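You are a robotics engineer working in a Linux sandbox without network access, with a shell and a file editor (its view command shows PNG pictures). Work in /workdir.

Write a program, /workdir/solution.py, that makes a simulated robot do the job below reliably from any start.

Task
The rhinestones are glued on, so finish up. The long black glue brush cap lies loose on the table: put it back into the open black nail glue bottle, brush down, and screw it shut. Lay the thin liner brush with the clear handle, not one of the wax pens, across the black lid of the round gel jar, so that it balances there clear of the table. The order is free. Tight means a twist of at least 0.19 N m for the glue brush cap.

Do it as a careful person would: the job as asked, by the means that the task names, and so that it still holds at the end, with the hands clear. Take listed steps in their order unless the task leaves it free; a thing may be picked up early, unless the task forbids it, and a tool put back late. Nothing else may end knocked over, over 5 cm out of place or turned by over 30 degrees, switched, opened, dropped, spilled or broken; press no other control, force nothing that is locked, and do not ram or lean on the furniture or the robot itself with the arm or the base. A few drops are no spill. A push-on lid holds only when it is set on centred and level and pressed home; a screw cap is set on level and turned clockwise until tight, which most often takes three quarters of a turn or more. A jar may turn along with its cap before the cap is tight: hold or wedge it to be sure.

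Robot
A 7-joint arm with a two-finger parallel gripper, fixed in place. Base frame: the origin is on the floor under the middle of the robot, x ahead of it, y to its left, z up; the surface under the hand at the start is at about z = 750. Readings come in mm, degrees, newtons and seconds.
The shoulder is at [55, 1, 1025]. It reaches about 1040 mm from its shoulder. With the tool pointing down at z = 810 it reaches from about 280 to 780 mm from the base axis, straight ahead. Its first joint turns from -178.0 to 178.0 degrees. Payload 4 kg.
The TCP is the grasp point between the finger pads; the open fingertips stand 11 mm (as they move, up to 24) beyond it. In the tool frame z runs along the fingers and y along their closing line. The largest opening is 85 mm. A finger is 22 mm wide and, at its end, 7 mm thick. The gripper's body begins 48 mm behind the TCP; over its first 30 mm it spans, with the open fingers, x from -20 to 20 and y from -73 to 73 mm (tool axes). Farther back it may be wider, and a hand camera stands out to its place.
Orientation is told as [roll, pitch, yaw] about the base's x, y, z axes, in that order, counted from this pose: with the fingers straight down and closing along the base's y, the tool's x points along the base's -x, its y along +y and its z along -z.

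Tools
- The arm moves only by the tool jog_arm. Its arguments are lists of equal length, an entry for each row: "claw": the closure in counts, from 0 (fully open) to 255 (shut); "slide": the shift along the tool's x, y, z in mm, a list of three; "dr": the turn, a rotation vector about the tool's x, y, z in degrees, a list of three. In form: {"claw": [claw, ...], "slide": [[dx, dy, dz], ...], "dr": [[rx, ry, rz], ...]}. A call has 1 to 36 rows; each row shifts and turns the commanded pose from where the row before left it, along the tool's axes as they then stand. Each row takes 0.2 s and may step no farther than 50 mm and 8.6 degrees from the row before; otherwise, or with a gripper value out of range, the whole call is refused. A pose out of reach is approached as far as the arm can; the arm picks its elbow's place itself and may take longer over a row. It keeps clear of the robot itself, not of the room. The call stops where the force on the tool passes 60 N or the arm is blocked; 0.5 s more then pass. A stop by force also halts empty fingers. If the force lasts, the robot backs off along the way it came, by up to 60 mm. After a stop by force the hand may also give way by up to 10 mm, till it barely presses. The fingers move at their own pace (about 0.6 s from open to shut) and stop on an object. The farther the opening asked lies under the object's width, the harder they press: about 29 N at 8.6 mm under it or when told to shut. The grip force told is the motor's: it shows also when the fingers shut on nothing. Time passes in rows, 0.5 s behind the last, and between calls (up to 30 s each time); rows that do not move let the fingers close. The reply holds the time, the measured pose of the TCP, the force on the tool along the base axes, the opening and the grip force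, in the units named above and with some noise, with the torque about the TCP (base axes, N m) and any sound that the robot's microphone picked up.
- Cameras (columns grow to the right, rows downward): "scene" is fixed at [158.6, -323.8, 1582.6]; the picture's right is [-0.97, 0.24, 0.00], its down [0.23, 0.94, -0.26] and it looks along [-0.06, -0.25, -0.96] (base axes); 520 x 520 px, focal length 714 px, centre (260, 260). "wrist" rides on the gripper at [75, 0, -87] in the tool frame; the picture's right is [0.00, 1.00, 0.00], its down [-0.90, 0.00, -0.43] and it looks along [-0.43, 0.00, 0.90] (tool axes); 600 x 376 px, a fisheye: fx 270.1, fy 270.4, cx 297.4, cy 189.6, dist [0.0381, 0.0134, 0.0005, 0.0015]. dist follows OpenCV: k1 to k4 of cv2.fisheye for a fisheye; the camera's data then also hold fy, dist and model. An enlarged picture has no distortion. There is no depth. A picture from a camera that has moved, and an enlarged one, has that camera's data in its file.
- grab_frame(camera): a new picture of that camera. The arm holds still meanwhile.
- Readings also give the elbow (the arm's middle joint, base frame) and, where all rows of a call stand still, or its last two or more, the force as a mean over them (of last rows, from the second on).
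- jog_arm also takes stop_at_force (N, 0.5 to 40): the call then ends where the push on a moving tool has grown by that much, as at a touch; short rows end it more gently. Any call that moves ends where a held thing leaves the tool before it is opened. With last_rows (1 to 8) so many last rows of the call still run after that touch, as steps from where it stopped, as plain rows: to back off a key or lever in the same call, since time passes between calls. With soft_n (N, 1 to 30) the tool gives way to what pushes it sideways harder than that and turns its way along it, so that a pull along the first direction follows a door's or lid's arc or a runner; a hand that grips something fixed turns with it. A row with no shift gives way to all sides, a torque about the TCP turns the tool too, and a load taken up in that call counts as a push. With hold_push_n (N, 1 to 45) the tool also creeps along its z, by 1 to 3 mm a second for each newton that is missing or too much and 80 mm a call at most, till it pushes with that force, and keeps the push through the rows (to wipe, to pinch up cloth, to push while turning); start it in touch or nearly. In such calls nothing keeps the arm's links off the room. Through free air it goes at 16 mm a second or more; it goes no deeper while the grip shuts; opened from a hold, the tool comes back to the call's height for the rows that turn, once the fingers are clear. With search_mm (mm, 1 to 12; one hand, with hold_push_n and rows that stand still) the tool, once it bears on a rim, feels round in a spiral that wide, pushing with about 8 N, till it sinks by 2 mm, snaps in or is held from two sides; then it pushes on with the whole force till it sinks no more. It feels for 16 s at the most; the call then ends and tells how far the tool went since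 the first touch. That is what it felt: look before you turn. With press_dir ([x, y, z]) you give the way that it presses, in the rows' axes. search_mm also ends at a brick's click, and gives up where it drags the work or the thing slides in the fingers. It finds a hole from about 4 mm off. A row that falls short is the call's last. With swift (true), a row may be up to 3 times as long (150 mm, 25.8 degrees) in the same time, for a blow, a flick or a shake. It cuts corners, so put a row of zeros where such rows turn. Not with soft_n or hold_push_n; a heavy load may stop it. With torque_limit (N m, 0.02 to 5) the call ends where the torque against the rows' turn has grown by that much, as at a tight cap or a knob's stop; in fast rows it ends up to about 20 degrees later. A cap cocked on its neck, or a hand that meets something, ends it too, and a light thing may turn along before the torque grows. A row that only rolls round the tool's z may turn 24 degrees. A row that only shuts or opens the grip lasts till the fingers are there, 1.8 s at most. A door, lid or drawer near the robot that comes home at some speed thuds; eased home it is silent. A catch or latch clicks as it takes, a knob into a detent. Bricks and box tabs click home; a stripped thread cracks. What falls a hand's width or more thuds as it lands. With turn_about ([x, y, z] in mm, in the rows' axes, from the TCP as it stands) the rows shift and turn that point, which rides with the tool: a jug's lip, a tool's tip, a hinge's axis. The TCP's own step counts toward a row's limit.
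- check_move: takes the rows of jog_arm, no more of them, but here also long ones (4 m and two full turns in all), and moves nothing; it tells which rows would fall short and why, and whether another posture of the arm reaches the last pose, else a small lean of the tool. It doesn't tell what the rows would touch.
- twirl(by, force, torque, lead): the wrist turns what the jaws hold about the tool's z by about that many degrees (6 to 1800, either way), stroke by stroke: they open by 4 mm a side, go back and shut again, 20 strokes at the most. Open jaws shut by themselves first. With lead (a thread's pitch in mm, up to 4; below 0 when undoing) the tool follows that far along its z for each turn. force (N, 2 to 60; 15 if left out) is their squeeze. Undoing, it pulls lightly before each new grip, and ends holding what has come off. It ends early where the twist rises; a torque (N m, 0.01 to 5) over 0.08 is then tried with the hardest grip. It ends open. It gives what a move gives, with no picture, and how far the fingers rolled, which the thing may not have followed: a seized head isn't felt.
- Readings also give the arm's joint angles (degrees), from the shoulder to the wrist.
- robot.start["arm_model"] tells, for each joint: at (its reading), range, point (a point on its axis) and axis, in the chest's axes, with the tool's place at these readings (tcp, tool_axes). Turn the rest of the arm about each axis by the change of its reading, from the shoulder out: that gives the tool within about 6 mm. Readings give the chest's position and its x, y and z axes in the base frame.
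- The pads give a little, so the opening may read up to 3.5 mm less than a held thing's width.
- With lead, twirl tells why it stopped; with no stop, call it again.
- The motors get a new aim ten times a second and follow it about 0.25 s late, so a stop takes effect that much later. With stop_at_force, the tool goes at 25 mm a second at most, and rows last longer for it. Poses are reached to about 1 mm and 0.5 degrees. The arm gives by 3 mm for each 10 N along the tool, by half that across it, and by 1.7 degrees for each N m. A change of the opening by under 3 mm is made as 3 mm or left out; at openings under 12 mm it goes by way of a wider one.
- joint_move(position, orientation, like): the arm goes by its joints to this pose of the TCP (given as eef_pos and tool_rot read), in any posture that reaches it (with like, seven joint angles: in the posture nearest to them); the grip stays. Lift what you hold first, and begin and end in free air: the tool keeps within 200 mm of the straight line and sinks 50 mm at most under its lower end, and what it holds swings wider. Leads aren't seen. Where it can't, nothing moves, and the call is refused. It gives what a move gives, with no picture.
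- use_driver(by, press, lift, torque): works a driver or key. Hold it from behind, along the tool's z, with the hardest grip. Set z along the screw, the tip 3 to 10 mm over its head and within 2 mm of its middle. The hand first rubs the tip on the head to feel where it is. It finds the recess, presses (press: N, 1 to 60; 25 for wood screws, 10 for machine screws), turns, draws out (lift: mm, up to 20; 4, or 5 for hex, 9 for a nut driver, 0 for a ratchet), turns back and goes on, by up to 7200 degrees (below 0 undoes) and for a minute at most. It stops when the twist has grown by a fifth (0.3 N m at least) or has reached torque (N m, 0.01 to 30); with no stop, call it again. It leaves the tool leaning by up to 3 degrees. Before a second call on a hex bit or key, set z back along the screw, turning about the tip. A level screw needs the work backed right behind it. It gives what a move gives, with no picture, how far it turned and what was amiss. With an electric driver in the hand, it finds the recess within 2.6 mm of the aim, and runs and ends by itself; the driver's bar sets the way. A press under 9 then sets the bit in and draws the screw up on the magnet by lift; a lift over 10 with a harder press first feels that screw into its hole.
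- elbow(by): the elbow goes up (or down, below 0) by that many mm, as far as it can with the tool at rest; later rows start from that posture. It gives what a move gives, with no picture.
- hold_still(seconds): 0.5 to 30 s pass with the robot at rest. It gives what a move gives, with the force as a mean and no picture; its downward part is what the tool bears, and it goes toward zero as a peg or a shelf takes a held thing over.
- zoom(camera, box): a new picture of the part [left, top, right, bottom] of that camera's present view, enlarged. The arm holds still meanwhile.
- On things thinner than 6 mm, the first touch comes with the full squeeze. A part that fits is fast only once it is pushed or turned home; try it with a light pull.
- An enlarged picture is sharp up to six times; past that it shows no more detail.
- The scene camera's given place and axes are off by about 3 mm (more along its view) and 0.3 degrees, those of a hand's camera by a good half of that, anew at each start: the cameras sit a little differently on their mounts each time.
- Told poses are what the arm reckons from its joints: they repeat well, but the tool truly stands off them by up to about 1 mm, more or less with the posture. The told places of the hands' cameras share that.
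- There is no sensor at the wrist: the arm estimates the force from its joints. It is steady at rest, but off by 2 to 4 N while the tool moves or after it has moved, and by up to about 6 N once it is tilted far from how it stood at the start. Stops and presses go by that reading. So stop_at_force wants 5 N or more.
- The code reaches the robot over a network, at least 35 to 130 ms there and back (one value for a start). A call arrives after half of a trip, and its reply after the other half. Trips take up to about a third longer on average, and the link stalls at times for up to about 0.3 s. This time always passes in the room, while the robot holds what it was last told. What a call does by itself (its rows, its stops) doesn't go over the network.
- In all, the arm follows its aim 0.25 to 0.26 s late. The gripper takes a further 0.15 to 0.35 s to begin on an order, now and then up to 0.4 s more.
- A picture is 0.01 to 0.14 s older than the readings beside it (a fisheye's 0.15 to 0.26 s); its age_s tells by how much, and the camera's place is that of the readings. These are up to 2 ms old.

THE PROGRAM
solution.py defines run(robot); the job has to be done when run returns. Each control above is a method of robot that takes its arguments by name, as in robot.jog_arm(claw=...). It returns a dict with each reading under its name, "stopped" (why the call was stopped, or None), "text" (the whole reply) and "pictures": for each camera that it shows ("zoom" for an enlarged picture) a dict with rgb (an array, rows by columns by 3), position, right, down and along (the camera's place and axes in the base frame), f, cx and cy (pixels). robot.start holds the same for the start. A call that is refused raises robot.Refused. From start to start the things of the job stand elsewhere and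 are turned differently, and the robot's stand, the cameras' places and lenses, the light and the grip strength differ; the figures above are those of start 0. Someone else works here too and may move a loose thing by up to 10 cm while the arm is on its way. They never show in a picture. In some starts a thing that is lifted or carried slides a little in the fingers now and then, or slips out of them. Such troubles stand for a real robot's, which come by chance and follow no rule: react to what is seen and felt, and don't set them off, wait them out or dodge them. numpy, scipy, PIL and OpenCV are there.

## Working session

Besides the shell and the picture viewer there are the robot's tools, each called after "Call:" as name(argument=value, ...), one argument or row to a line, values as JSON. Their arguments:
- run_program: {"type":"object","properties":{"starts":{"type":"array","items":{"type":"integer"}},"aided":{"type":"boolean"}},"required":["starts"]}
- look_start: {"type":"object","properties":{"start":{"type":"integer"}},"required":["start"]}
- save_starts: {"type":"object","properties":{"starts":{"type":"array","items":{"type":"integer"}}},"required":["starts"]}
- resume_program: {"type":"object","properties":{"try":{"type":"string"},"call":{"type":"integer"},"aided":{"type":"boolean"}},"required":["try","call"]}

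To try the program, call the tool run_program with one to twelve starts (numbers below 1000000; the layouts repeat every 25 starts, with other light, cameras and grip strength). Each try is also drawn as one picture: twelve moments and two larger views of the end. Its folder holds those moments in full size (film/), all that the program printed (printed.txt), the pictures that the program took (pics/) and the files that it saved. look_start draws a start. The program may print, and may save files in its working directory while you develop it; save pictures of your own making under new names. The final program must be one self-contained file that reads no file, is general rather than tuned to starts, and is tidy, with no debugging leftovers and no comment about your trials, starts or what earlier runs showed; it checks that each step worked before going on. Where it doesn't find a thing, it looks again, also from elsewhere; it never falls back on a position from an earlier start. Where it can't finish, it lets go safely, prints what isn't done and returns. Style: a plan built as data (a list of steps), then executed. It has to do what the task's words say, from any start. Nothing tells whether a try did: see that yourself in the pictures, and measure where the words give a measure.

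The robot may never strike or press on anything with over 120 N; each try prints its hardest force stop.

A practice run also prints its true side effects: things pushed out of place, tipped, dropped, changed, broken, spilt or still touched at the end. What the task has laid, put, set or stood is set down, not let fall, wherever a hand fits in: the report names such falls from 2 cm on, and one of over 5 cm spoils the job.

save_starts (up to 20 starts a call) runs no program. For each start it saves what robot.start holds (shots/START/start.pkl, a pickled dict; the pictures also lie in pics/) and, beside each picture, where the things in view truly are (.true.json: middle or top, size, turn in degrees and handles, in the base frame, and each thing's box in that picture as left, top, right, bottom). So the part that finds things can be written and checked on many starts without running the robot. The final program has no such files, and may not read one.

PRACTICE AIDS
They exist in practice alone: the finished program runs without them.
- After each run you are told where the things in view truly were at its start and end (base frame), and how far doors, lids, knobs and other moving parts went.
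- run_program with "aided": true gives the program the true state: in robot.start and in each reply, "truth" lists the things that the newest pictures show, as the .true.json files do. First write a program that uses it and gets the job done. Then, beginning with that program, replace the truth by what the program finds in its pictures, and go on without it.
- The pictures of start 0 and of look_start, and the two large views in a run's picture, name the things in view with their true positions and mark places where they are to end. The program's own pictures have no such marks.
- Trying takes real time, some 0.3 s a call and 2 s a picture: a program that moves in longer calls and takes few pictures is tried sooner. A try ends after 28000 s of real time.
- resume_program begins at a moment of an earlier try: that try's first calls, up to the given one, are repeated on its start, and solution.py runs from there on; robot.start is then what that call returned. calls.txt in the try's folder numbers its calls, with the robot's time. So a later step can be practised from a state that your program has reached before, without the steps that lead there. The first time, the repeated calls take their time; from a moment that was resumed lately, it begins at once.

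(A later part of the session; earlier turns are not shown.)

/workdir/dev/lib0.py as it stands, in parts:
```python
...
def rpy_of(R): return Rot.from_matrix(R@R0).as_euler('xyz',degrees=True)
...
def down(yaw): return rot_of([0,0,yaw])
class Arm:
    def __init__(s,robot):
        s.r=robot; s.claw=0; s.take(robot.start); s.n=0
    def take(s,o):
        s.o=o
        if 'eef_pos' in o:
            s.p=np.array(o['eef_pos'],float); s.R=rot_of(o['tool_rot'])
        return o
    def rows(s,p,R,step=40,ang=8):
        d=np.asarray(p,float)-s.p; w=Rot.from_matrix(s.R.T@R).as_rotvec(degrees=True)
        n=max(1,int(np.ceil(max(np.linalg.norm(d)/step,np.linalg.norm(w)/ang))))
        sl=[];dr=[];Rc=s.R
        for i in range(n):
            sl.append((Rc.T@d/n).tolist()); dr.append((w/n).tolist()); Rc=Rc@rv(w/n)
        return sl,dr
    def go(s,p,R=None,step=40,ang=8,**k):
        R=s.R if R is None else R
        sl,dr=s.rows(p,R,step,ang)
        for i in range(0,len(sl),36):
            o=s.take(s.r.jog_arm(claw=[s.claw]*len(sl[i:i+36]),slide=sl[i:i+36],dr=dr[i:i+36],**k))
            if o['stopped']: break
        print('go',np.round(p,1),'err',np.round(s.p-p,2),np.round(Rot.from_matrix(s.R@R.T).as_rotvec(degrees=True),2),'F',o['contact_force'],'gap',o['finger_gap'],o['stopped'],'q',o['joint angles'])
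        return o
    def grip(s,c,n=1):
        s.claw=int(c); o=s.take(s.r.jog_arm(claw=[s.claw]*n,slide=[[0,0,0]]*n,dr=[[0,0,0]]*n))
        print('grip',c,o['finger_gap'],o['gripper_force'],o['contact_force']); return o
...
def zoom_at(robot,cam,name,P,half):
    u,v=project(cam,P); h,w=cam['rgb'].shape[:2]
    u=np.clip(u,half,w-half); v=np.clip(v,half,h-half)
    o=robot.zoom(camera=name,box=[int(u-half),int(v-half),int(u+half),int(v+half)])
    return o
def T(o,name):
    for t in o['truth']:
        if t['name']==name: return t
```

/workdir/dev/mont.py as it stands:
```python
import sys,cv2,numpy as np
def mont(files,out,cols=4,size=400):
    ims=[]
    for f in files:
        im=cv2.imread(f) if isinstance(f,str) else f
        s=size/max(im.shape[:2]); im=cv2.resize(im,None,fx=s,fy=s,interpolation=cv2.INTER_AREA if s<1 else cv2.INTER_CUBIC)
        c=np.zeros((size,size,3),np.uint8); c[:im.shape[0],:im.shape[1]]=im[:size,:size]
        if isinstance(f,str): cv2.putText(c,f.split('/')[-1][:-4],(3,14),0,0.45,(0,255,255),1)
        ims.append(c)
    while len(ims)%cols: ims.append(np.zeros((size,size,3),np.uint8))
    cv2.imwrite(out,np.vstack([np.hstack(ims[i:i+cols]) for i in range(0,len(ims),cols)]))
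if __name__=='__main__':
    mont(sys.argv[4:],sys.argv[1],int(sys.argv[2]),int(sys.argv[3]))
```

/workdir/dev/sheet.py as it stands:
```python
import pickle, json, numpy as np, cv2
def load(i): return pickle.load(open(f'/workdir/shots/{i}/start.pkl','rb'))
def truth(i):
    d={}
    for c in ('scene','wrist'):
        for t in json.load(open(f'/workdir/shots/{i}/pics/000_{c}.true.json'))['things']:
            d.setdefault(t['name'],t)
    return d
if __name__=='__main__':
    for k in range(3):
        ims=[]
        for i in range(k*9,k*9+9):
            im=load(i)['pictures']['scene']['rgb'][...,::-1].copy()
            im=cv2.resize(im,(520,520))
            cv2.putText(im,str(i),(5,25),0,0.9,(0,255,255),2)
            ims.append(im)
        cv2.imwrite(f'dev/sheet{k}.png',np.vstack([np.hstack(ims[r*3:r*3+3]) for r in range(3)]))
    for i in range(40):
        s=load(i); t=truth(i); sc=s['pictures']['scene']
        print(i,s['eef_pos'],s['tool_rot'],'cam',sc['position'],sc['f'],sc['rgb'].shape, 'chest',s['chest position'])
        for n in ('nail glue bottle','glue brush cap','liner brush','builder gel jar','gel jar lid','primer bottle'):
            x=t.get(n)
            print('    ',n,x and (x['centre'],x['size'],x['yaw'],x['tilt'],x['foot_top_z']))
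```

View /workdir/dev/m.png

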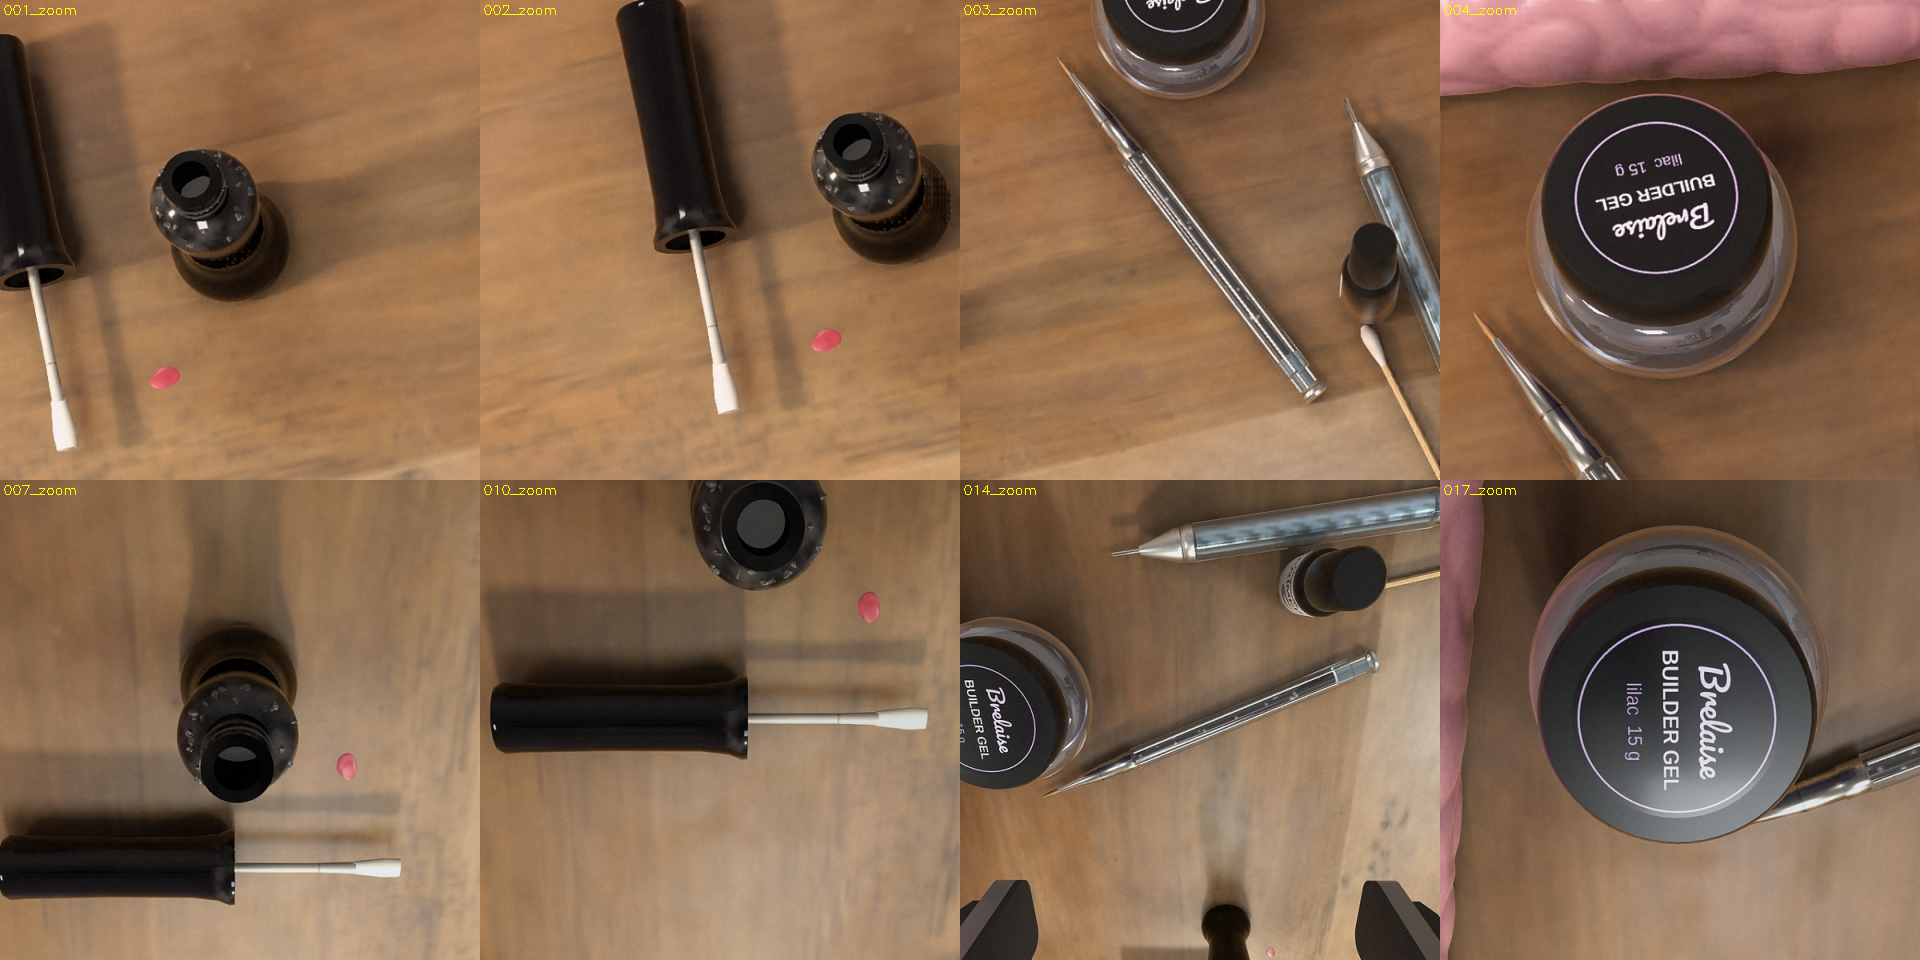

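```bash
cd /workdir; cat > dev/kin.py <<'E'
import numpy as np
from scipy.spatial.transform import Rotation as Rot
R0=np.diag([-1.,1,-1])
def turn(axis,deg):
    a=np.radians(deg); x,y,z=axis; K=np.array([[0,-z,y],[z,0,-x],[-y,x,0]])
    return np.eye(3)+np.sin(a)*K+(1-np.cos(a))*K@K
class Kin:
    def __init__(s,start):
        m=start['arm_model']; C=np.array(start['chest axes']).T; c=np.array(start['chest position'])
        s.at=np.array(m['at']); s.lim=np.array(m['range'])
        s.pt=np.array(m['point'])@C.T+c; s.ax=np.array(m['axis'])@C.T; s.ax/=np.linalg.norm(s.ax,axis=1)[:,None]
        s.tcp=C@np.array(m['tcp'])+c; s.R=C@np.array(m['tool_axes']).T
    def fk(s,q):
        R=np.eye(3); t=np.zeros(3); P=[];A=[]
        for i in range(7):
            P.append(R@s.pt[i]+t); A.append(R@s.ax[i])
            Q=turn(s.ax[i],q[i]-s.at[i]); t=t+R@(s.pt[i]-Q@s.pt[i]); R=R@Q
        return R@s.tcp+t,R@s.R,np.array(P),np.array(A)
    def ik(s,p,R,q0,it=60,margin=3):
        q=np.array(q0,float)
        for k in range(it):
            pp,RR,P,A=s.fk(q)
            e=np.r_[p-pp,300*Rot.from_matrix(R@RR.T).as_rotvec()]
            if np.linalg.norm(e)<0.3: return q
            J=np.vstack([np.cross(A,pp-P).T,300*A.T])
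            d=np.degrees(J.T@np.linalg.solve(J@J.T+400*np.eye(6),e))
            d*=min(1,20/np.abs(d).max())
            q=np.clip(q+d,s.lim[:,0]+margin,s.lim[:,1]-margin)
        return None
if __name__=='__main__':
    from sheet import *
    s=load(0); k=Kin(s)
    for q in ([-81.4, 46.3, -0.1, 71.6, -0.5, 62.3, -98.4],[-66.8, 50.6, 0.8, 62.3, -0.5, 67.2, -112.5]):
        print(k.fk(q)[0], np.round(k.fk(q)[1],3))
    print(np.round(k.fk(np.zeros(7))[2],1), k.fk(np.zeros(7))[:2])
    # table frames
    for i in range(25):
        t=truth(i); j=t['gel jar lid']; Rz=turn([0,0,1],j['yaw']); c=np.array(j['centre'])
        cap=c+Rz@np.array([164,79,-30]); a=Rz@np.array([0,1,0.])
        s=load(i); k=Kin(s)
        g=cap-a*25
        best=None
        for tilt in range(0,60,5):
            z=np.sin(np.radians(tilt))*a+np.cos(np.radians(tilt))*np.array([0,0,-1.])
            y=np.cross([0,0,1],a); x=np.cross(y,z)
            ok=[k.ik(g-z*15,np.c_[sg*x,sg*y,z],np.r_[s['joint angles'][:6],q7]) is not None for sg in (1,-1) for q7 in (-90,90)]
            if any(ok): best=tilt
        b=Rz.T@(np.array(t['nail glue bottle']['centre'])-c); l=Rz.T@(np.array(t['liner brush']['centre'])-c)
        print(i,'cap',np.round(cap),'max tilt',best,'bottle',t['nail glue bottle']['centre'][:2],round(np.hypot(t['nail glue bottle']['centre'][0]-60,t['nail glue bottle']['centre'][1])),'tbl',np.round(b[:2]),'liner',np.round(l[:2]),t['liner brush']['yaw']-j['yaw'])
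E
cd dev; python3 kin.py; python3 - <<'E'
from sheet import *
from kin import turn
seen={}
for i in range(40):
    t=truth(i); j=t['gel jar lid']; Rz=turn([0,0,1],j['yaw']); c=np.array(j['centre']); c[2]=0
    for n,x in t.items():
        if n not in seen and 'size' in x:
            seen[n]=1; print(n,np.round(Rz.T@(np.array(x['centre'])-c)),x['size'],x['yaw']-j['yaw'],x['foot_top_z'])
        elif n not in seen: seen[n]=1; print(n,x)
E
```

```text
[ 151.42368226 -573.60011206  859.09646923] [[-1.    -0.001  0.008]
 [-0.001  1.     0.005]
 [-0.008  0.005 -1.   ]]
[ 298.84894413 -565.85739157  860.09671207] [[-1.     0.    -0.003]
 [ 0.     1.     0.   ]
 [ 0.003  0.    -1.   ]]
[[ 5.9900e+01  1.0000e-01  8.9660e+02]
 [ 5.9900e+01 -5.3000e+00  1.0250e+03]
 [ 5.9900e+01 -1.1700e+01  1.2354e+03]
 [ 5.9900e+01 -5.2000e+00  1.4457e+03]
 [ 5.9900e+01  1.1000e+00  1.6541e+03]
 [ 5.9900e+01  1.2000e+00  1.7601e+03]
 [ 5.9900e+01  1.4000e+00  1.9275e+03]] (array([5.99573421e+01, 1.38297695e+00, 2.06961503e+03]), array([[-1.00000012e+00,  1.00140426e-04, -7.48749333e-05],
       [-9.97776148e-05, -1.00000044e+00, -3.73668553e-05],
       [-7.46086345e-05, -3.72393560e-05,  1.00000048e+00]]))
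0 cap [ 280. -567.  759.] max tilt 15 bottle [237.0, -559.0] 586 tbl [121.  87.] liner [15. 72.] -67.0
1 cap [ 563. -309.  759.] max tilt 20 bottle [431.0, -545.0] 659 tbl [-96.   6.] liner [15. 71.] -67.0
2 cap [ 180. -567.  759.] max tilt 20 bottle [4.0, -585.0] 588 tbl [-12.  61.] liner [ 63. 147.] 168.0
3 cap [ 230. -517.  759.] max tilt 30 bottle [198.0, -598.0] 614 tbl [132.  -2.] liner [15. 72.] -67.0
4 cap [ 563. -238.  759.] max tilt 25 bottle [327.0, -387.0] 470 tbl [-108.  141.] liner [15. 71.] -67.0
5 cap [ 634. -238.  759.] max tilt 15 bottle [656.0, -327.0] 680 tbl [117.   1.] liner [-147.   61.] 119.0
6 cap [ 492. -238.  759.] max tilt 35 bottle [300.0, -462.0] 521 tbl [-130.   57.] liner [ 64. 100.] -208.0
7 cap [ 230. -567.  759.] max tilt 20 bottle [193.0, -632.0] 646 tbl [127.  14.] liner [80. 49.] 95.0
8 cap [ 280. -567.  759.] max tilt 15 bottle [345.0, -650.0] 710 tbl [229.  -4.] liner [15. 72.] -67.0
9 cap [ 527. -274.  759.] max tilt 30 bottle [414.0, -344.0] 494 tbl [ 35. 110.] liner [-127.   -8.] -13.0
10 cap [ 280. -567.  759.] max tilt 15 bottle [120.0, -501.0] 505 tbl [  4. 145.] liner [115.  47.] 85.0
11 cap [ 230. -567.  759.] max tilt 20 bottle [290.0, -578.0] 622 tbl [224.  68.] liner [ 59. 142.] -4.0
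12 cap [ 180. -567.  759.] max tilt 20 bottle [144.0, -532.0] 539 tbl [128. 114.] liner [15. 72.] -67.0
13 cap [ 280. -517.  759.] max tilt 25 bottle [341.0, -596.0] 659 tbl [225.   0.] liner [15. 72.] -67.0
14 cap [ 230. -617.  759.] max tilt 10 bottle [193.0, -541.0] 557 tbl [127. 155.] liner [187.   2.] 5.0
15 cap [ 563. -238.  759.] max tilt 25 bottle [323.0, -400.0] 479 tbl [-120.  134.] liner [ 68. 105.] -145.0
16 cap [ 280. -567.  759.] max tilt 15 bottle [13.0, -596.0] 598 tbl [-103.   50.] liner [15. 72.] -67.0
17 cap [ 230. -517.  759.] max tilt 30 bottle [367.0, -444.0] 540 tbl [301. 152.] liner [15. 72.] -67.0
18 cap [ 563. -238.  759.] max tilt 25 bottle [602.0, -217.0] 584 tbl [206.  66.] liner [-122.   59.] 82.0
19 cap [ 180. -567.  759.] max tilt 20 bottle [194.0, -645.0] 659 tbl [178.   1.] liner [61. 66.] -100.0
20 cap [ 280. -567.  759.] max tilt 15 bottle [422.0, -537.0] 648 tbl [306. 109.] liner [103. 147.] 179.0
21 cap [ 230. -567.  759.] max tilt 20 bottle [189.0, -615.0] 628 tbl [123.  31.] liner [15. 72.] -67.0
22 cap [ 180. -517.  759.] max tilt 30 bottle [267.0, -583.0] 619 tbl [251.  13.] liner [ 63. 108.] 143.0
23 cap [ 634. -238.  759.] max tilt 15 bottle [571.0, -255.0] 571 tbl [107. 112.] liner [-146.   51.] 84.0
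24 cap [ 230. -567.  759.] max tilt 20 bottle [302.0, -609.0] 655 tbl [236.  37.] liner [15. 72.] -67.0
nail glue bottle [121.  87. 778.] [27.0, 27.0, 57.0] -118.0 [750.0, 807.0]
liner brush [ 15.  72. 755.] [154.0, 9.0, 9.0] -67.0 [750.0, 759.0]
gel jar lid [  0.   0. 789.] [51.0, 51.0, 13.0] 0.0 [782.0, 795.0]
direction slider {'name': 'direction slider', 'centre': [-140.0, -503.0, 825.0], 'handles': [[-140.0, -503.0, 826.0]], 'moves': 'slides', 'axis': [1.0, 0.0, 0.0], 'now': 0.0, 'shut_open': [0.0, 14.0]}
drill power switch {'name': 'drill power switch', 'centre': [-132.0, -543.0, 822.0], 'handles': [[-132.0, -544.0, 826.0]], 'moves': 'turns', 'axis': [-1.0, 0.0, 0.0], 'pivot': [-132.0, -543.0, 821.0], 'now': -13.0, 'shut_open': [-13.0, 13.0]}
primer brush cap [-41. 113. 787.] [16.0, 16.0, 62.0] 8.0 [756.0, 818.0]
speed dial {'name': 'speed dial', 'centre': [-191.0, -542.0, 826.0], 'handles': [[-191.0, -542.0, 827.0]], 'moves': 'turns', 'axis': [0.0, 0.0, -1.0], 'pivot': [-191.0, -542.0, 820.0], 'now': 0.0, 'shut_open': [0.0, 270.0]}
nail drill control box [-286.  121.  785.] [135.0, 115.0, 70.0] 0.0 [750.0, 820.0]
primer bottle [-41. 113. 774.] [20.0, 20.0, 49.0] 8.0 [750.0, 799.0]
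blue wax pen [-60. 113. 756.] [145.0, 12.0, 12.0] 97.0 [750.0, 762.0]
cotton swab [-45. 160. 752.] [74.0, 5.0, 5.0] 102.0 [750.0, 755.0]
builder gel jar [  0.   0. 770.] [61.0, 58.0, 40.0] 0.0 [750.0, 790.0]
coiled cord {'name': 'coiled cord', 'centre': [161.0, -405.0, 678.0], 'corners': [[478.0, -465.0, 766.0], [-120.0, -411.0, 755.0], [-140.0, -457.0, 766.0], [478.0, -465.0, 766.0]], 'top_z': 766.0, 'box': [0, 272, 476, 435]}
glue brush cap [164.  79. 759.] [18.0, 18.0, 95.0] 0.0 [750.0, 768.0]
gel curing lamp [-296. -179.  800.] [210.0, 190.0, 100.0] 0.0 [750.0, 850.0]
pearl wax pen [233. 165. 755.] [145.0, 10.0, 10.0] -67.0 [750.0, 760.0]
nail drill handpiece [431. 181. 766.] [134.0, 19.0, 19.0] 0.0 [757.0, 776.0]
handpiece cradle [434. 181. 761.] [75.0, 40.0, 22.0] 0.0 [750.0, 772.0]
paper towel {'name': 'paper towel', 'centre': [763.0, -254.0, 751.0], 'corners': [[732.0, -177.0, 750.0], [683.0, -276.0, 750.0], [791.0, -329.0, 750.0], [839.0, -230.0, 750.0]], 'top_z': 752.0, 'own_corners': [[839.0, -230.0, 750.0], [839.0, -230.0, 751.0], [791.0, -329.0, 751.0], [791.0, -329.0, 750.0]], 'lies_open': 0.53, 'box': [398, 470, 490, 520]}
quilted arm rest {'name': 'quilted arm rest', 'centre': [166.0, -742.0, 772.0], 'corners': [[-8.0, -634.0, 757.0], [-35.0, -783.0, 757.0], [340.0, -850.0, 757.0], [366.0, -701.0, 757.0]], 'top_z': 796.0, 'box': [0, 104, 179, 393]}
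sanding band {'name': 'sanding band', 'centre': [669.0, 82.0, 766.0], 'moves': 'turns', 'axis': [0.71, 0.7, 0.0], 'pivot': [657.0, 70.0, 766.0], 'now': -0.0, 'shut_open': [0.0, 360.0]}
cherry brush cap [569.  80. 789.] [19.0, 18.0, 66.0] -14.0 [756.0, 822.0]
cherry polish bottle [569.  80. 774.] [30.0, 30.0, 48.0] -14.0 [750.0, 798.0]
rose brush cap [619.  72. 789.] [19.0, 18.0, 66.0] -6.0 [756.0, 822.0]
nail dust brush [574.   0. 792.] [40.0, 40.0, 84.0] 0.0 [750.0, 834.0]
nail drill control box cord {'name': 'nail drill control box cord', 'centre': [-450.0, -513.0, 761.0], 'corners': [[-607.0, -499.0, 787.0], [-607.0, -500.0, 801.0], [-239.0, -515.0, 764.0], [-239.0, -515.0, 764.0]], 'top_z': 830.0}
dust collector switch {'name': 'dust collector switch', 'centre': [-385.0, -750.0, 827.0], 'handles': [[-385.0, -751.0, 831.0]], 'moves': 'turns', 'axis': [-1.0, 0.0, 0.0], 'pivot': [-385.0, -750.0, 826.0], 'now': -13.0, 'shut_open': [-13.0, 13.0]}
rose polish bottle [619.  73. 774.] [30.0, 30.0, 48.0] -6.0 [750.0, 798.0]
```

```bash
cd /workdir; python3 - <<'E'
s=open('dev/lib0.py').read()
s=s.replace("s.r=robot; s.claw=0; s.take(robot.start); s.n=0","s.r=robot; s.claw=0; s.take(robot.start); s.n=0; s.cp=s.p.copy(); s.cR=s.R.copy()")
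s=s.replace("d=np.asarray(p,float)-s.p; w=Rot.from_matrix(s.R.T@R)","d=np.asarray(p,float)-s.cp; w=Rot.from_matrix(s.cR.T@R)").replace("Rc=s.R\n","Rc=s.cR\n").replace("R=s.R if R is None else R","R=s.cR if R is None else R")
s=s.replace("        print('go'","        s.cp,s.cR=(s.p.copy(),s.R.copy()) if o['stopped'] else (np.array(p,float),R)\n        print('go'")
s+='''
def claw_for(gap): return int(np.clip(round(255-gap*3.0),0,255))
def jm(a,p,R,like=None):
    k={} if like is None else {'like':[float(x) for x in like]}
    o=a.take(a.r.joint_move(position=[float(x) for x in p],orientation=[float(x) for x in rpy_of(R)],**k))
    a.cp=np.array(p,float); a.cR=R
    print('jm',np.round(p,1),'err',np.round(a.p-p,2),np.round(Rot.from_matrix(a.R@R.T).as_rotvec(degrees=True),2),o['stopped'],o['joint angles'],o['contact_force'])
    return o
'''
open('dev/lib0.py','w').write(s)
E
sed '/^if __name__/,$d' dev/kin.py > dev/kin_.py
cat > dev/e2.py <<'E'
def run(robot):
    a=Arm(robot); s=robot.start; k=Kin(s)
    b=np.array(T(s,'nail glue bottle')['centre']); c=np.array(T(s,'glue brush cap')['centre'])
    # accuracy of small moves and fingertip length
    P=np.array([200,-500,820.])
    a.go(P,down(0))
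    for d in ([0,0,0],[1,0,0],[0,1,0],[0.5,0,0],[-2,0,0],[10,0,0],[0,-10,0],[0,0,-10],[0,0,1]):
        P=P+d; a.go(P)
    a.grip(claw_for(15))
    o=a.go([P[0],P[1],760],step=4,stop_at_force=6); print(o['text'])
    o=a.take(robot.hold_still(seconds=1)); print(o['text'])
    a.go(a.cp+[0,0,20]); a.grip(claw_for(35))
    o=a.go([P[0],P[1],760],step=4,stop_at_force=6); print(o['text'])
    a.go(a.cp+[0,0,20]); a.grip(claw_for(60))
    o=a.go([P[0],P[1],755],step=4,stop_at_force=6); print(o['text'])
    a.go(a.cp+[0,0,120]); a.grip(0)
    # side view of the bottle, hand camera underneath
    az=np.array([0.5,-0.866,0]); el=np.radians(30)
    z=az*np.cos(el)+np.array([0,0,-1])*np.sin(el); y=np.cross([0,0,1],az); x=np.cross(y,z)
    print(x,y,z)
    R=np.c_[x,y,z]
    p=np.array([b[0],b[1],860])-az*40
    q=k.ik(p+[0,0,80],R,a.o['joint angles']); print(q)
    jm(a,p+[0,0,80],R,q)
    a.go(p)
    w=robot.grab_frame(camera='wrist')['pictures']['wrist']
    zoom_at(robot,w,'wrist',b,80)
    robot.grab_frame(camera='scene')
E
cat dev/lib0.py dev/kin_.py dev/e2.py > solution.py
```

```text
(no output)
```

Call:
run_program(
  starts=[0],
  aided=true,
)

```text
start 0: the program ran to its end; ended at 34 s after 26 calls; force stops 0; side effects: none; picture: runs/005_start0/film.png
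truly, at the start (base frame, mm): nail glue bottle middle [237.0, -559.0, 778.0], turned -118.0 degrees; liner brush middle [131.0, -574.0, 755.0], turned -67.0 degrees; gel jar lid middle [116.0, -646.0, 789.0], turned 0.0 degrees; direction slider middle [-140.0, -503.0, 825.0], slid to 0.0 (shut 0.0, open 14.0); drill power switch middle [-132.0, -543.0, 822.0], turned to -13.0 degrees (shut -13.0, open 13.0); primer brush cap middle [75.0, -533.0, 787.0], turned 8.0 degrees; speed dial middle [-191.0, -542.0, 826.0], turned to 0.0 degrees (shut 0.0, open 270.0); nail drill control box middle [-170.0, -525.0, 785.0], turned 0.0 degrees; primer bottle middle [75.0, -533.0, 774.0], turned 8.0 degrees; blue wax pen middle [56.0, -533.0, 756.0], turned 97.0 degrees; cotton swab middle [71.0, -486.0, 752.0], turned 102.0 degrees; builder gel jar middle [116.0, -646.0, 770.0], turned 0.0 degrees; coiled cord middle [161.0, -405.0, 678.0]; glue brush cap middle [280.0, -567.0, 759.0], turned 0.0 degrees; gel curing lamp middle [-180.0, -825.0, 800.0], turned 0.0 degrees
truly, at the end (base frame, mm): nail glue bottle middle [237.0, -559.0, 778.0], turned -118.0 degrees; liner brush middle [131.0, -574.0, 755.0], turned -67.0 degrees; gel jar lid middle [116.0, -646.0, 789.0], turned 0.0 degrees; glue brush cap middle [280.0, -567.0, 759.0], turned 0.0 degrees; primer brush cap middle [75.0, -533.0, 787.0], turned 8.0 degrees; primer bottle middle [75.0, -533.0, 774.0], turned 8.0 degrees; pearl wax pen middle [349.0, -480.0, 755.0], turned -67.0 degrees; cotton swab middle [71.0, -486.0, 752.0], turned 102.0 degrees; builder gel jar middle [116.0, -646.0, 770.0], turned 0.0 degrees; blue wax pen middle [56.0, -533.0, 756.0], turned 97.0 degrees; coiled cord middle [161.0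, -405.0, 678.0]; quilted arm rest middle [216.0, -792.0, 772.0]; paper towel middle [460.0, -669.0, 751.0], its own corners [[531.0, -706.0, 750.0], [531.0, -706.0, 751.0], [427.0, -741.0, 751.0], [427.0, -741.0, 750.0]], 53% lying open; nail drill handpiece middle [547.0, -465.0, 766.0], turned 0.0 degrees; drill power switch middle [-132.0, -543.0, 822.0], turned to -13.0 degrees (shut -13.0, open 13.0); handpiece cradle middle [550.0, -465.0, 761.0], turned 0.0 degrees
truly, parts that move: direction slider slides from 0 (shut) to 14 (open) mm: 0 at the start, 0 to 0 on the way, 0 at the end; drill power switch turns from -13 (shut) to 13 (open) degrees: -13 at the start, -13 to -13 on the way, -13 at the end; speed dial turns from 0 (shut) to 270 (open) degrees: 0 at the start, 0 to 0 on the way, 0 at the end
. 0. 0.] F [0.3, 1.2, 1.4] gap 35.2 stopped in row 8: the force on the tool changed by as much as was asked; the commanded pose now lies on the row's line, as far along as the tool got q [-73.2, 47.7, 0.9, 88.1, -1.0, 44.1, -105.5]
time: 20.1
eef_pos: [209.7, -509.2, 773.1]
tool_rot: [-0.1, 0.0, 0.0]
contact_force: [0.3, 1.2, 1.4]
wrist_torque: [-0.29, 0.12, 0.01]
finger_gap: 35.2
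gripper_force: 0.1
joint angles: [-73.2, 47.7, 0.9, 88.1, -1.0, 44.1, -105.5]
elbow: [145.0, -298.9, 1308.0]
joints allow a turn about the tool's z of: [110.0, -330.0]
chest position: [-0.1, 0.1, 1025.0]
chest axes: [[1.0, 0.0, 0.0], [0.0, 1.0, 0.0], [0.0, 0.0, 1.0]]
stopped in row 8: the force on the tool changed by as much as was asked; the commanded pose now lies on the row's line, as far along as the tool got
go [ 209.7 -509.2  793.1] err [-0.4  0.5 -0.3] [0. 0. 0.] F [0.2, 0.6, -1.1] gap 35.2 None q [-73.0, 45.7, 1.2, 87.7, -1.2, 46.4, -105.3]
grip 75 60.5 0.1 [0.3, 0.3, -0.8]
go [ 209.5 -509.   755. ] err [ 0.   0.3 13.8] [0. 0. 0.] F [-1.0, 0.0, 1.5] gap 60.5 stopped in row 8: the force on the tool changed by as much as was asked; the commanded pose now lies on the row's line, as far along as the tool got q [-72.8, 48.0, 1.6, 88.4, -1.6, 43.5, -104.9]
time: 24.4
eef_pos: [209.5, -508.7, 768.8]
tool_rot: [-0.1, 0.0, 0.0]
contact_force: [-1.0, 0.0, 1.5]
wrist_torque: [-0.02, -0.06, -0.02]
finger_gap: 60.5
gripper_force: 0.0
joint angles: [-72.8, 48.0, 1.6, 88.4, -1.6, 43.5, -104.9]
elbow: [147.1, -300.9, 1306.1]
joints allow a turn about the tool's z of: [110.0, -330.0]
chest position: [-0.1, 0.1, 1025.0]
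chest axes: [[1.0, 0.0, 0.0], [0.0, 1.0, 0.0], [0.0, 0.0, 1.0]]
stopped in row 8: the force on the tool changed by as much as was asked; the commanded pose now lies on the row's line, as far along as the tool got
go [ 209.5 -508.7  888.8] err [ 0.  -0.4 -0.1] [-0.1  0.   0. ] F [0.9, -0.9, -1.3] gap 60.5 None q [-72.6, 37.8, 2.0, 82.6, -1.4, 59.4, -105.1]
grip 0 85.1 0.0 [1.2, -0.5, -1.5]
[-0.25       0.433     -0.8659873] [ 0.866  0.5   -0.   ] [ 0.4330127 -0.749978  -0.5      ]
[-133.17734891   61.77566827  -78.7967387   132.89614251  -32.18079809
  -46.68859069  -99.51774047]
jm [ 217.  -524.4  940. ] err [-0.3   0.56  0.4 ] [-0.03  0.04  0.01] None [-133.1, 60.8, -78.0, 133.0, -31.5, -46.0, -100.8] [0.1, 2.6, -0.2]
go [ 217.  -524.4  860. ] err [ 0.4  -0.14 -0.1 ] [-0.14  0.04  0.13] F [-0.7, 2.9, -0.1] gap 85.1 None q [-129.6, 74.9, -69.8, 134.4, -17.3, -55.2, -100.9]
```

```bash
cd /workdir; grep -E '^(go|jm|grip|contact|eef)' runs/005_start0/printed.txt | cut -c1-130 | head -20; ls runs/005_start0/pics; python3 dev/mont.py dev/m.png 3 600 $(ls runs/005_start0/pics/*.png | tail -3)
```

```text
go [ 200. -500.  820.] err [-0.6 -0.1 -0.2] [0.  0.2 0. ] F [0.3, 0.5, 0.2] gap 85.1 None q [-74.9, 42.3, -0.7, 88.9, 0.9, 48.8, -
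go [ 200. -500.  820.] err [-0.2  0.4 -0.3] [-0.1  0.   0. ] F [0.4, 0.1, 0.5] gap 85.1 None q [-75.0, 42.2, -0.9, 89.2, 0.8, 48.6
go [ 201. -500.  820.] err [ 0.2  0.1 -0.1] [-0.1  0.   0. ] F [0.2, 0.5, 0.7] gap 85.1 None q [-74.9, 42.2, -0.8, 89.0, 0.8, 48.8
go [ 201. -499.  820.] err [ 0.2  0.1 -0.4] [-0.1  0.   0. ] F [-1.2, -0.2, 0.3] gap 85.1 None q [-74.8, 42.2, -0.8, 89.2, 0.8, 48
go [ 201.5 -499.   820. ] err [-0.3 -0.1 -0.2] [-0.1  0.   0. ] F [-1.1, -0.3, 0.3] gap 85.1 None q [-74.8, 42.1, -0.8, 89.2, 0.8,
go [ 199.5 -499.   820. ] err [-0.2  0.5 -0.3] [-0.1  0.   0. ] F [0.2, -0.2, -0.7] gap 85.1 None q [-75.0, 42.1, -0.8, 89.4, 0.7,
go [ 209.5 -499.   820. ] err [-0.4 -0.3  0.3] [-0.1  0.1  0. ] F [0.3, 0.2, -0.5] gap 85.1 None q [-73.8, 42.4, -0.5, 88.6, 0.6, 
go [ 209.5 -509.   820. ] err [-0.5  0.2  0. ] [0. 0. 0.] F [1.1, 1.0, -0.5] gap 85.1 None q [-74.1, 43.3, -0.5, 86.5, 0.4, 50.1, 
go [ 209.5 -509.   810. ] err [-0.5  0.3  0.2] [0. 0. 0.] F [0.9, -0.1, 0.4] gap 85.1 None q [-74.0, 44.2, -0.3, 86.9, 0.3, 48.9, 
go [ 209.5 -509.   811. ] err [-0.5  0.1 -0.4] [-0.1  0.   0. ] F [0.9, -0.1, 0.4] gap 85.1 None q [-74.0, 44.2, -0.3, 86.9, 0.3, 
grip 210 15.2 0.1 [0.8, -0.1, 0.4]
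go [ 209.5 -509.   760. ] err [ 0.3  0.2 14.1] [-0.1  0.   0. ] F [-0.2, 1.0, 2.6] gap 15.2 stopped in row 12: the force on the to
eef_pos: [209.8, -508.8, 774.1]
contact_force: [-0.2, 1.0, 2.6]
gripper_force: 0.0
eef_pos: [209.7, -508.9, 774.1]
contact_force: [-0.3, 1.0, 2.1]
gripper_force: 0.0
go [ 209.8 -508.8  794.1] err [-0.2  0.2  0.5] [0. 0. 0.] F [1.2, -0.3, -2.0] gap 15.2 None q [-73.4, 45.6, 0.6, 87.7, -0.5, 46.7,
grip 150 35.2 0.0 [1.2, -0.3, -2.1]
000_scene.json
000_scene.png
000_wrist.json
000_wrist.png
029_wrist.json
029_wrist.png
030_zoom.json
030_zoom.png
031_scene.json
031_scene.png
```

View /workdir/dev/m.png

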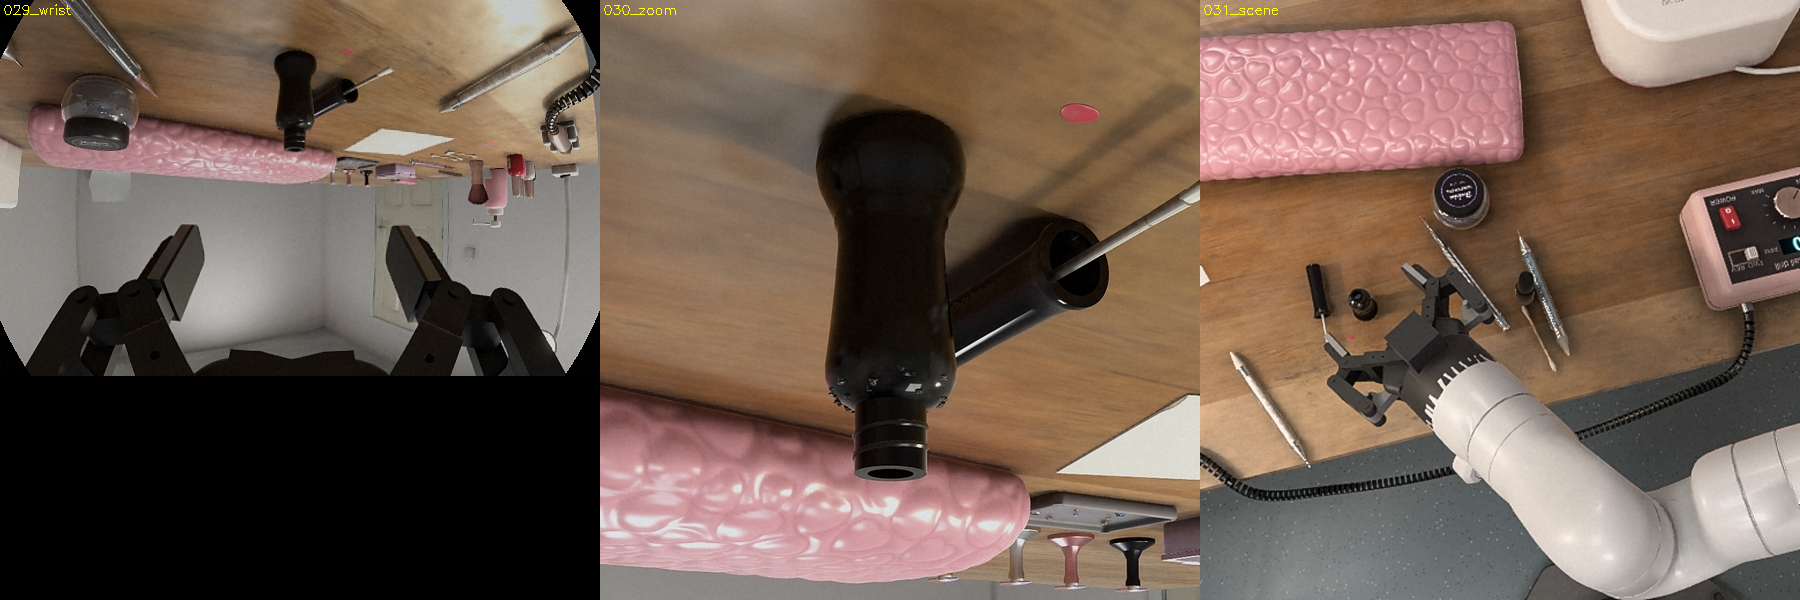

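```bash
cd /workdir; cat > dev/e3.py <<'E'
def run(robot):
    a=Arm(robot); s=robot.start; k=Kin(s); sc=s['pictures']['scene']
    b=np.array(T(s,'nail glue bottle')['centre']); c=np.array(T(s,'glue brush cap')['centre'])
    ax=np.array([-0.01,1,0.]); ax/=np.linalg.norm(ax)
    ph=np.radians(15)
    z=np.sin(ph)*ax+np.cos(ph)*np.array([0,0,-1.]); x=-np.cos(ph)*ax+np.sin(ph)*np.array([0,0,-1.]); y=np.cross(z,x); R=np.c_[x,y,z]
    g=c+ax*(-47.5+20); 
    low=24.1*np.cos(ph)+11*np.sin(ph)
    tz=751.2+low
    p=g-z*((tz-758)/np.cos(ph)); p[2]=tz
    a.grip(claw_for(32))
    q=k.ik(p+[0,0,100],R,a.o['joint angles']); print(q)
    a.go(p+[0,0,100],R)
    a.go(p+[0,0,15]); a.go(p,step=5,stop_at_force=8)
    w=robot.grab_frame(camera='wrist')['pictures']['wrist']; zoom_at(robot,w,'wrist',c,110)
    a.grip(255); print(a.o['text'])
    w=robot.grab_frame(camera='wrist')['pictures']['wrist']; zoom_at(robot,w,'wrist',c,110)
    at=a.R.T@ax; gt=a.R.T@(g-a.p); print('in hand',at,gt)
    a.go(p+[0,0,150])
    w=robot.grab_frame(camera='wrist')['pictures']['wrist']; zoom_at(robot,w,'wrist',c+[0,0,150],110)
    # profile to the scene camera
    P=np.array([200,-500,950.]); yv=(sc['position']-P); yv/=np.linalg.norm(yv)
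    zv=np.array([0.7,-0.7,0]); zv-=yv*(zv@yv); zv/=np.linalg.norm(zv)
    for sg in (1,-1):
        Rp=np.c_[np.cross(sg*yv,zv),sg*yv,zv]
        q=k.ik(P,Rp,a.o['joint angles']); print(q)
        if q is not None: break
    jm(a,P,Rp,q)
    o=zoom_at(robot,sc,'scene',P-zv*110,190); print(T(o,'glue brush cap'))
    zoom_at(robot,sc,'scene',P,70)
    pickle.dump((a.p,a.R,{k_:v for k_,v in o['pictures']['zoom'].items()}),open('prof.pkl','wb'))
    # above the bottle
    az=np.array([0.5,-0.866,0])
    z=az*np.cos(ph)+np.array([0,0,-1])*np.sin(ph); x=az*np.sin(ph)+np.array([0,0,1])*np.cos(ph); R2=np.c_[x,np.cross(z,x),z]
    print('axis',R2@at)
    tip=gt+at*75
    p2=np.array([b[0],b[1],807+6])-R2@tip
    q=k.ik(p2+[0,0,60],R2,a.o['joint angles']); print(q)
    jm(a,p2+[0,0,60],R2,q)
    a.go(p2); a.go(p2)
    w=robot.grab_frame(camera='wrist')['pictures']['wrist']; zoom_at(robot,w,'wrist',[b[0],b[1],830],80)
    o=zoom_at(robot,sc,'scene',[b[0],b[1],830],45); print(T(o,'glue brush cap'))
E
cat dev/lib0.py dev/kin_.py dev/e3.py > solution.py
```

```text
(no output)
```

Call:
run_program(
  starts=[0],
  aided=true,
)

```text
start 0: the program crashed; ended at 14 s after 13 calls; force stops 0; side effects: glue bottle/cap is still touched; picture: runs/006_start0/film.png
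truly, at the start (base frame, mm): nail glue bottle middle [237.0, -559.0, 778.0], turned -118.0 degrees; liner brush middle [131.0, -574.0, 755.0], turned -67.0 degrees; gel jar lid middle [116.0, -646.0, 789.0], turned 0.0 degrees; direction slider middle [-140.0, -503.0, 825.0], slid to 0.0 (shut 0.0, open 14.0); drill power switch middle [-132.0, -543.0, 822.0], turned to -13.0 degrees (shut -13.0, open 13.0); primer brush cap middle [75.0, -533.0, 787.0], turned 8.0 degrees; speed dial middle [-191.0, -542.0, 826.0], turned to 0.0 degrees (shut 0.0, open 270.0); nail drill control box middle [-170.0, -525.0, 785.0], turned 0.0 degrees; primer bottle middle [75.0, -533.0, 774.0], turned 8.0 degrees; blue wax pen middle [56.0, -533.0, 756.0], turned 97.0 degrees; cotton swab middle [71.0, -486.0, 752.0], turned 102.0 degrees; builder gel jar middle [116.0, -646.0, 770.0], turned 0.0 degrees; coiled cord middle [161.0, -405.0, 678.0]; glue brush cap middle [280.0, -567.0, 759.0], turned 0.0 degrees; gel curing lamp middle [-180.0, -825.0, 800.0], turned 0.0 degrees
truly, at the end (base frame, mm): nail glue bottle middle [237.0, -559.0, 778.0], turned -118.0 degrees; liner brush middle [131.0, -574.0, 755.0], turned -67.0 degrees; gel jar lid middle [116.0, -646.0, 789.0], turned 0.0 degrees; glue brush cap middle [279.0, -566.0, 896.0], turned 0.0 degrees; pearl wax pen middle [349.0, -480.0, 755.0], turned -67.0 degrees; builder gel jar middle [116.0, -646.0, 770.0], turned 0.0 degrees; primer brush cap middle [75.0, -533.0, 787.0], turned 8.0 degrees; quilted arm rest middle [216.0, -792.0, 772.0]; paper towel middle [460.0, -669.0, 751.0], its own corners [[531.0, -706.0, 750.0], [531.0, -706.0, 751.0], [427.0, -741.0, 751.0], [427.0, -741.0, 750.0]], 53% lying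 open; primer bottle middle [75.0, -533.0, 774.0], turned 8.0 degrees; blue wax pen middle [56.0, -533.0, 756.0], turned 97.0 degrees; cotton swab middle [71.0, -486.0, 752.0], turned 102.0 degrees; small clear rhinestone middle [481.0, -789.0, 755.0], turned -175.0 degrees; coiled cord middle [161.0, -405.0, 678.0]; nail drill handpiece middle [547.0, -465.0, 766.0], turned 0.0 degrees; handpiece cradle middle [550.0, -465.0, 761.0], turned 0.0 degrees
truly, parts that move: direction slider slides from 0 (shut) to 14 (open) mm: 0 at the start, 0 to 0 on the way, 0 at the end; drill power switch turns from -13 (shut) to 13 (open) degrees: -13 at the start, -13 to -13 on the way, -13 at the end; speed dial turns from 0 (shut) to 270 (open) degrees: 0 at the start, 0 to 0 on the way, 0 at the end; sanding band turns from 0 (shut) to 360 (open) degrees: -0 at the start, -0 to -0 on the way, -0 at the end
grip 159 32.4 0.2 [-0.1, 0.1, 0.0]
[-73.8304446   73.44882724 -19.75981961  12.26672672  13.6803382
 109.03983303 -20.83719849]
go [ 280.3 -599.7  877.3] err [-0.23  0.38 -0.73] [0.1  0.1  0.05] F [0.4, -1.8, -0.9] gap 32.4 None q [-73.5, 73.3, -15.9, 12.3, 10.2, 109.1, -20.3]
go [ 280.3 -599.7  792.3] err [-0.13  0.28  0.37] [ 0.1   0.1  -0.05] F [-0.3, -0.7, -0.4] gap 32.4 None q [-74.8, 74.8, -15.4, 24.6, 9.7, 95.5, -20.9]
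go [ 280.3 -599.7  777.3] err [-0.43  0.08 -0.33] [ 0.1   0.1  -0.05] F [-0.6, -1.0, 0.6] gap 32.4 None q [-74.9, 75.7, -15.3, 25.5, 9.7, 93.8, -20.9]
grip 255 17.9 29.2 [-0.6, -0.9, 0.6]
time: 8.8
eef_pos: [279.9, -599.7, 776.8]
tool_rot: [0.1, -15.0, 90.5]
contact_force: [-0.6, -0.9, 0.6]
mean force: [-0.63, -0.88, 0.62]
wrist_torque: [0.0, -0.14, 0.01]
finger_gap: 17.9
gripper_force: 29.2
joint angles: [-74.9, 75.6, -15.3, 25.6, 9.7, 93.7, -20.9]
elbow: [161.0, -395.1, 1131.2]
joints allow a turn about the tool's z of: [160.0, -200.0]
chest position: [-0.1, 0.1, 1025.0]
chest axes: [[1.0, 0.0, 0.0], [0.0, 1.0, 0.0], [0.0, 0.0, 1.0]]
in hand [-9.65925044e-01  8.21294289e-04  2.58820663e-01] [-0.41381121 -0.4527176  18.53803448]
go [ 280.3 -599.7  927.3] err [ -1.03   2.08 -12.63] [-0.4  -0.2  -0.12] F [-1.8, -1.7, 0.0] gap 17.9 None q [-72.5, 75.8, -77.2, 2.5, 70.9, 117.2, -21.6]
None
None
Traceback (most recent call last):
  File "solution.py", line 113, in run
    jm(a,P,Rp,q)
    ~~^^^^^^^^^^
  File "solution.py", line 53, in jm
    o=a.take(a.r.joint_move(position=[float(x) for x in p],orientation=[float(x) for x in rpy_of(R)],**k))
             ~~~~~~~~~~~~~~^^^^^^^^^^^^^^^^^^^^^^^^^^^^^^^^^^^^^^^^^^^^^^^^^^^^^^^^^^^^^^^^^^^^^^^^^^^^^^
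Refused: it found no way there; nothing moved
```

```bash
cd /workdir; python3 dev/mont.py dev/m.png 3 600 $(ls runs/006_start0/pics/*.png | tail -6); cd dev; python3 -c "
from kin import *; from sheet import *
k=Kin(load(0)); print(np.round(k.fk(np.zeros(7))[3],3))"
```

```text
[[ 0.  0.  1.]
 [ 0.  1.  0.]
 [ 0. -0. -1.]
 [-0.  1.  0.]
 [-0.  0. -1.]
 [ 0.  1.  0.]
 [ 0.  0. -1.]]
```

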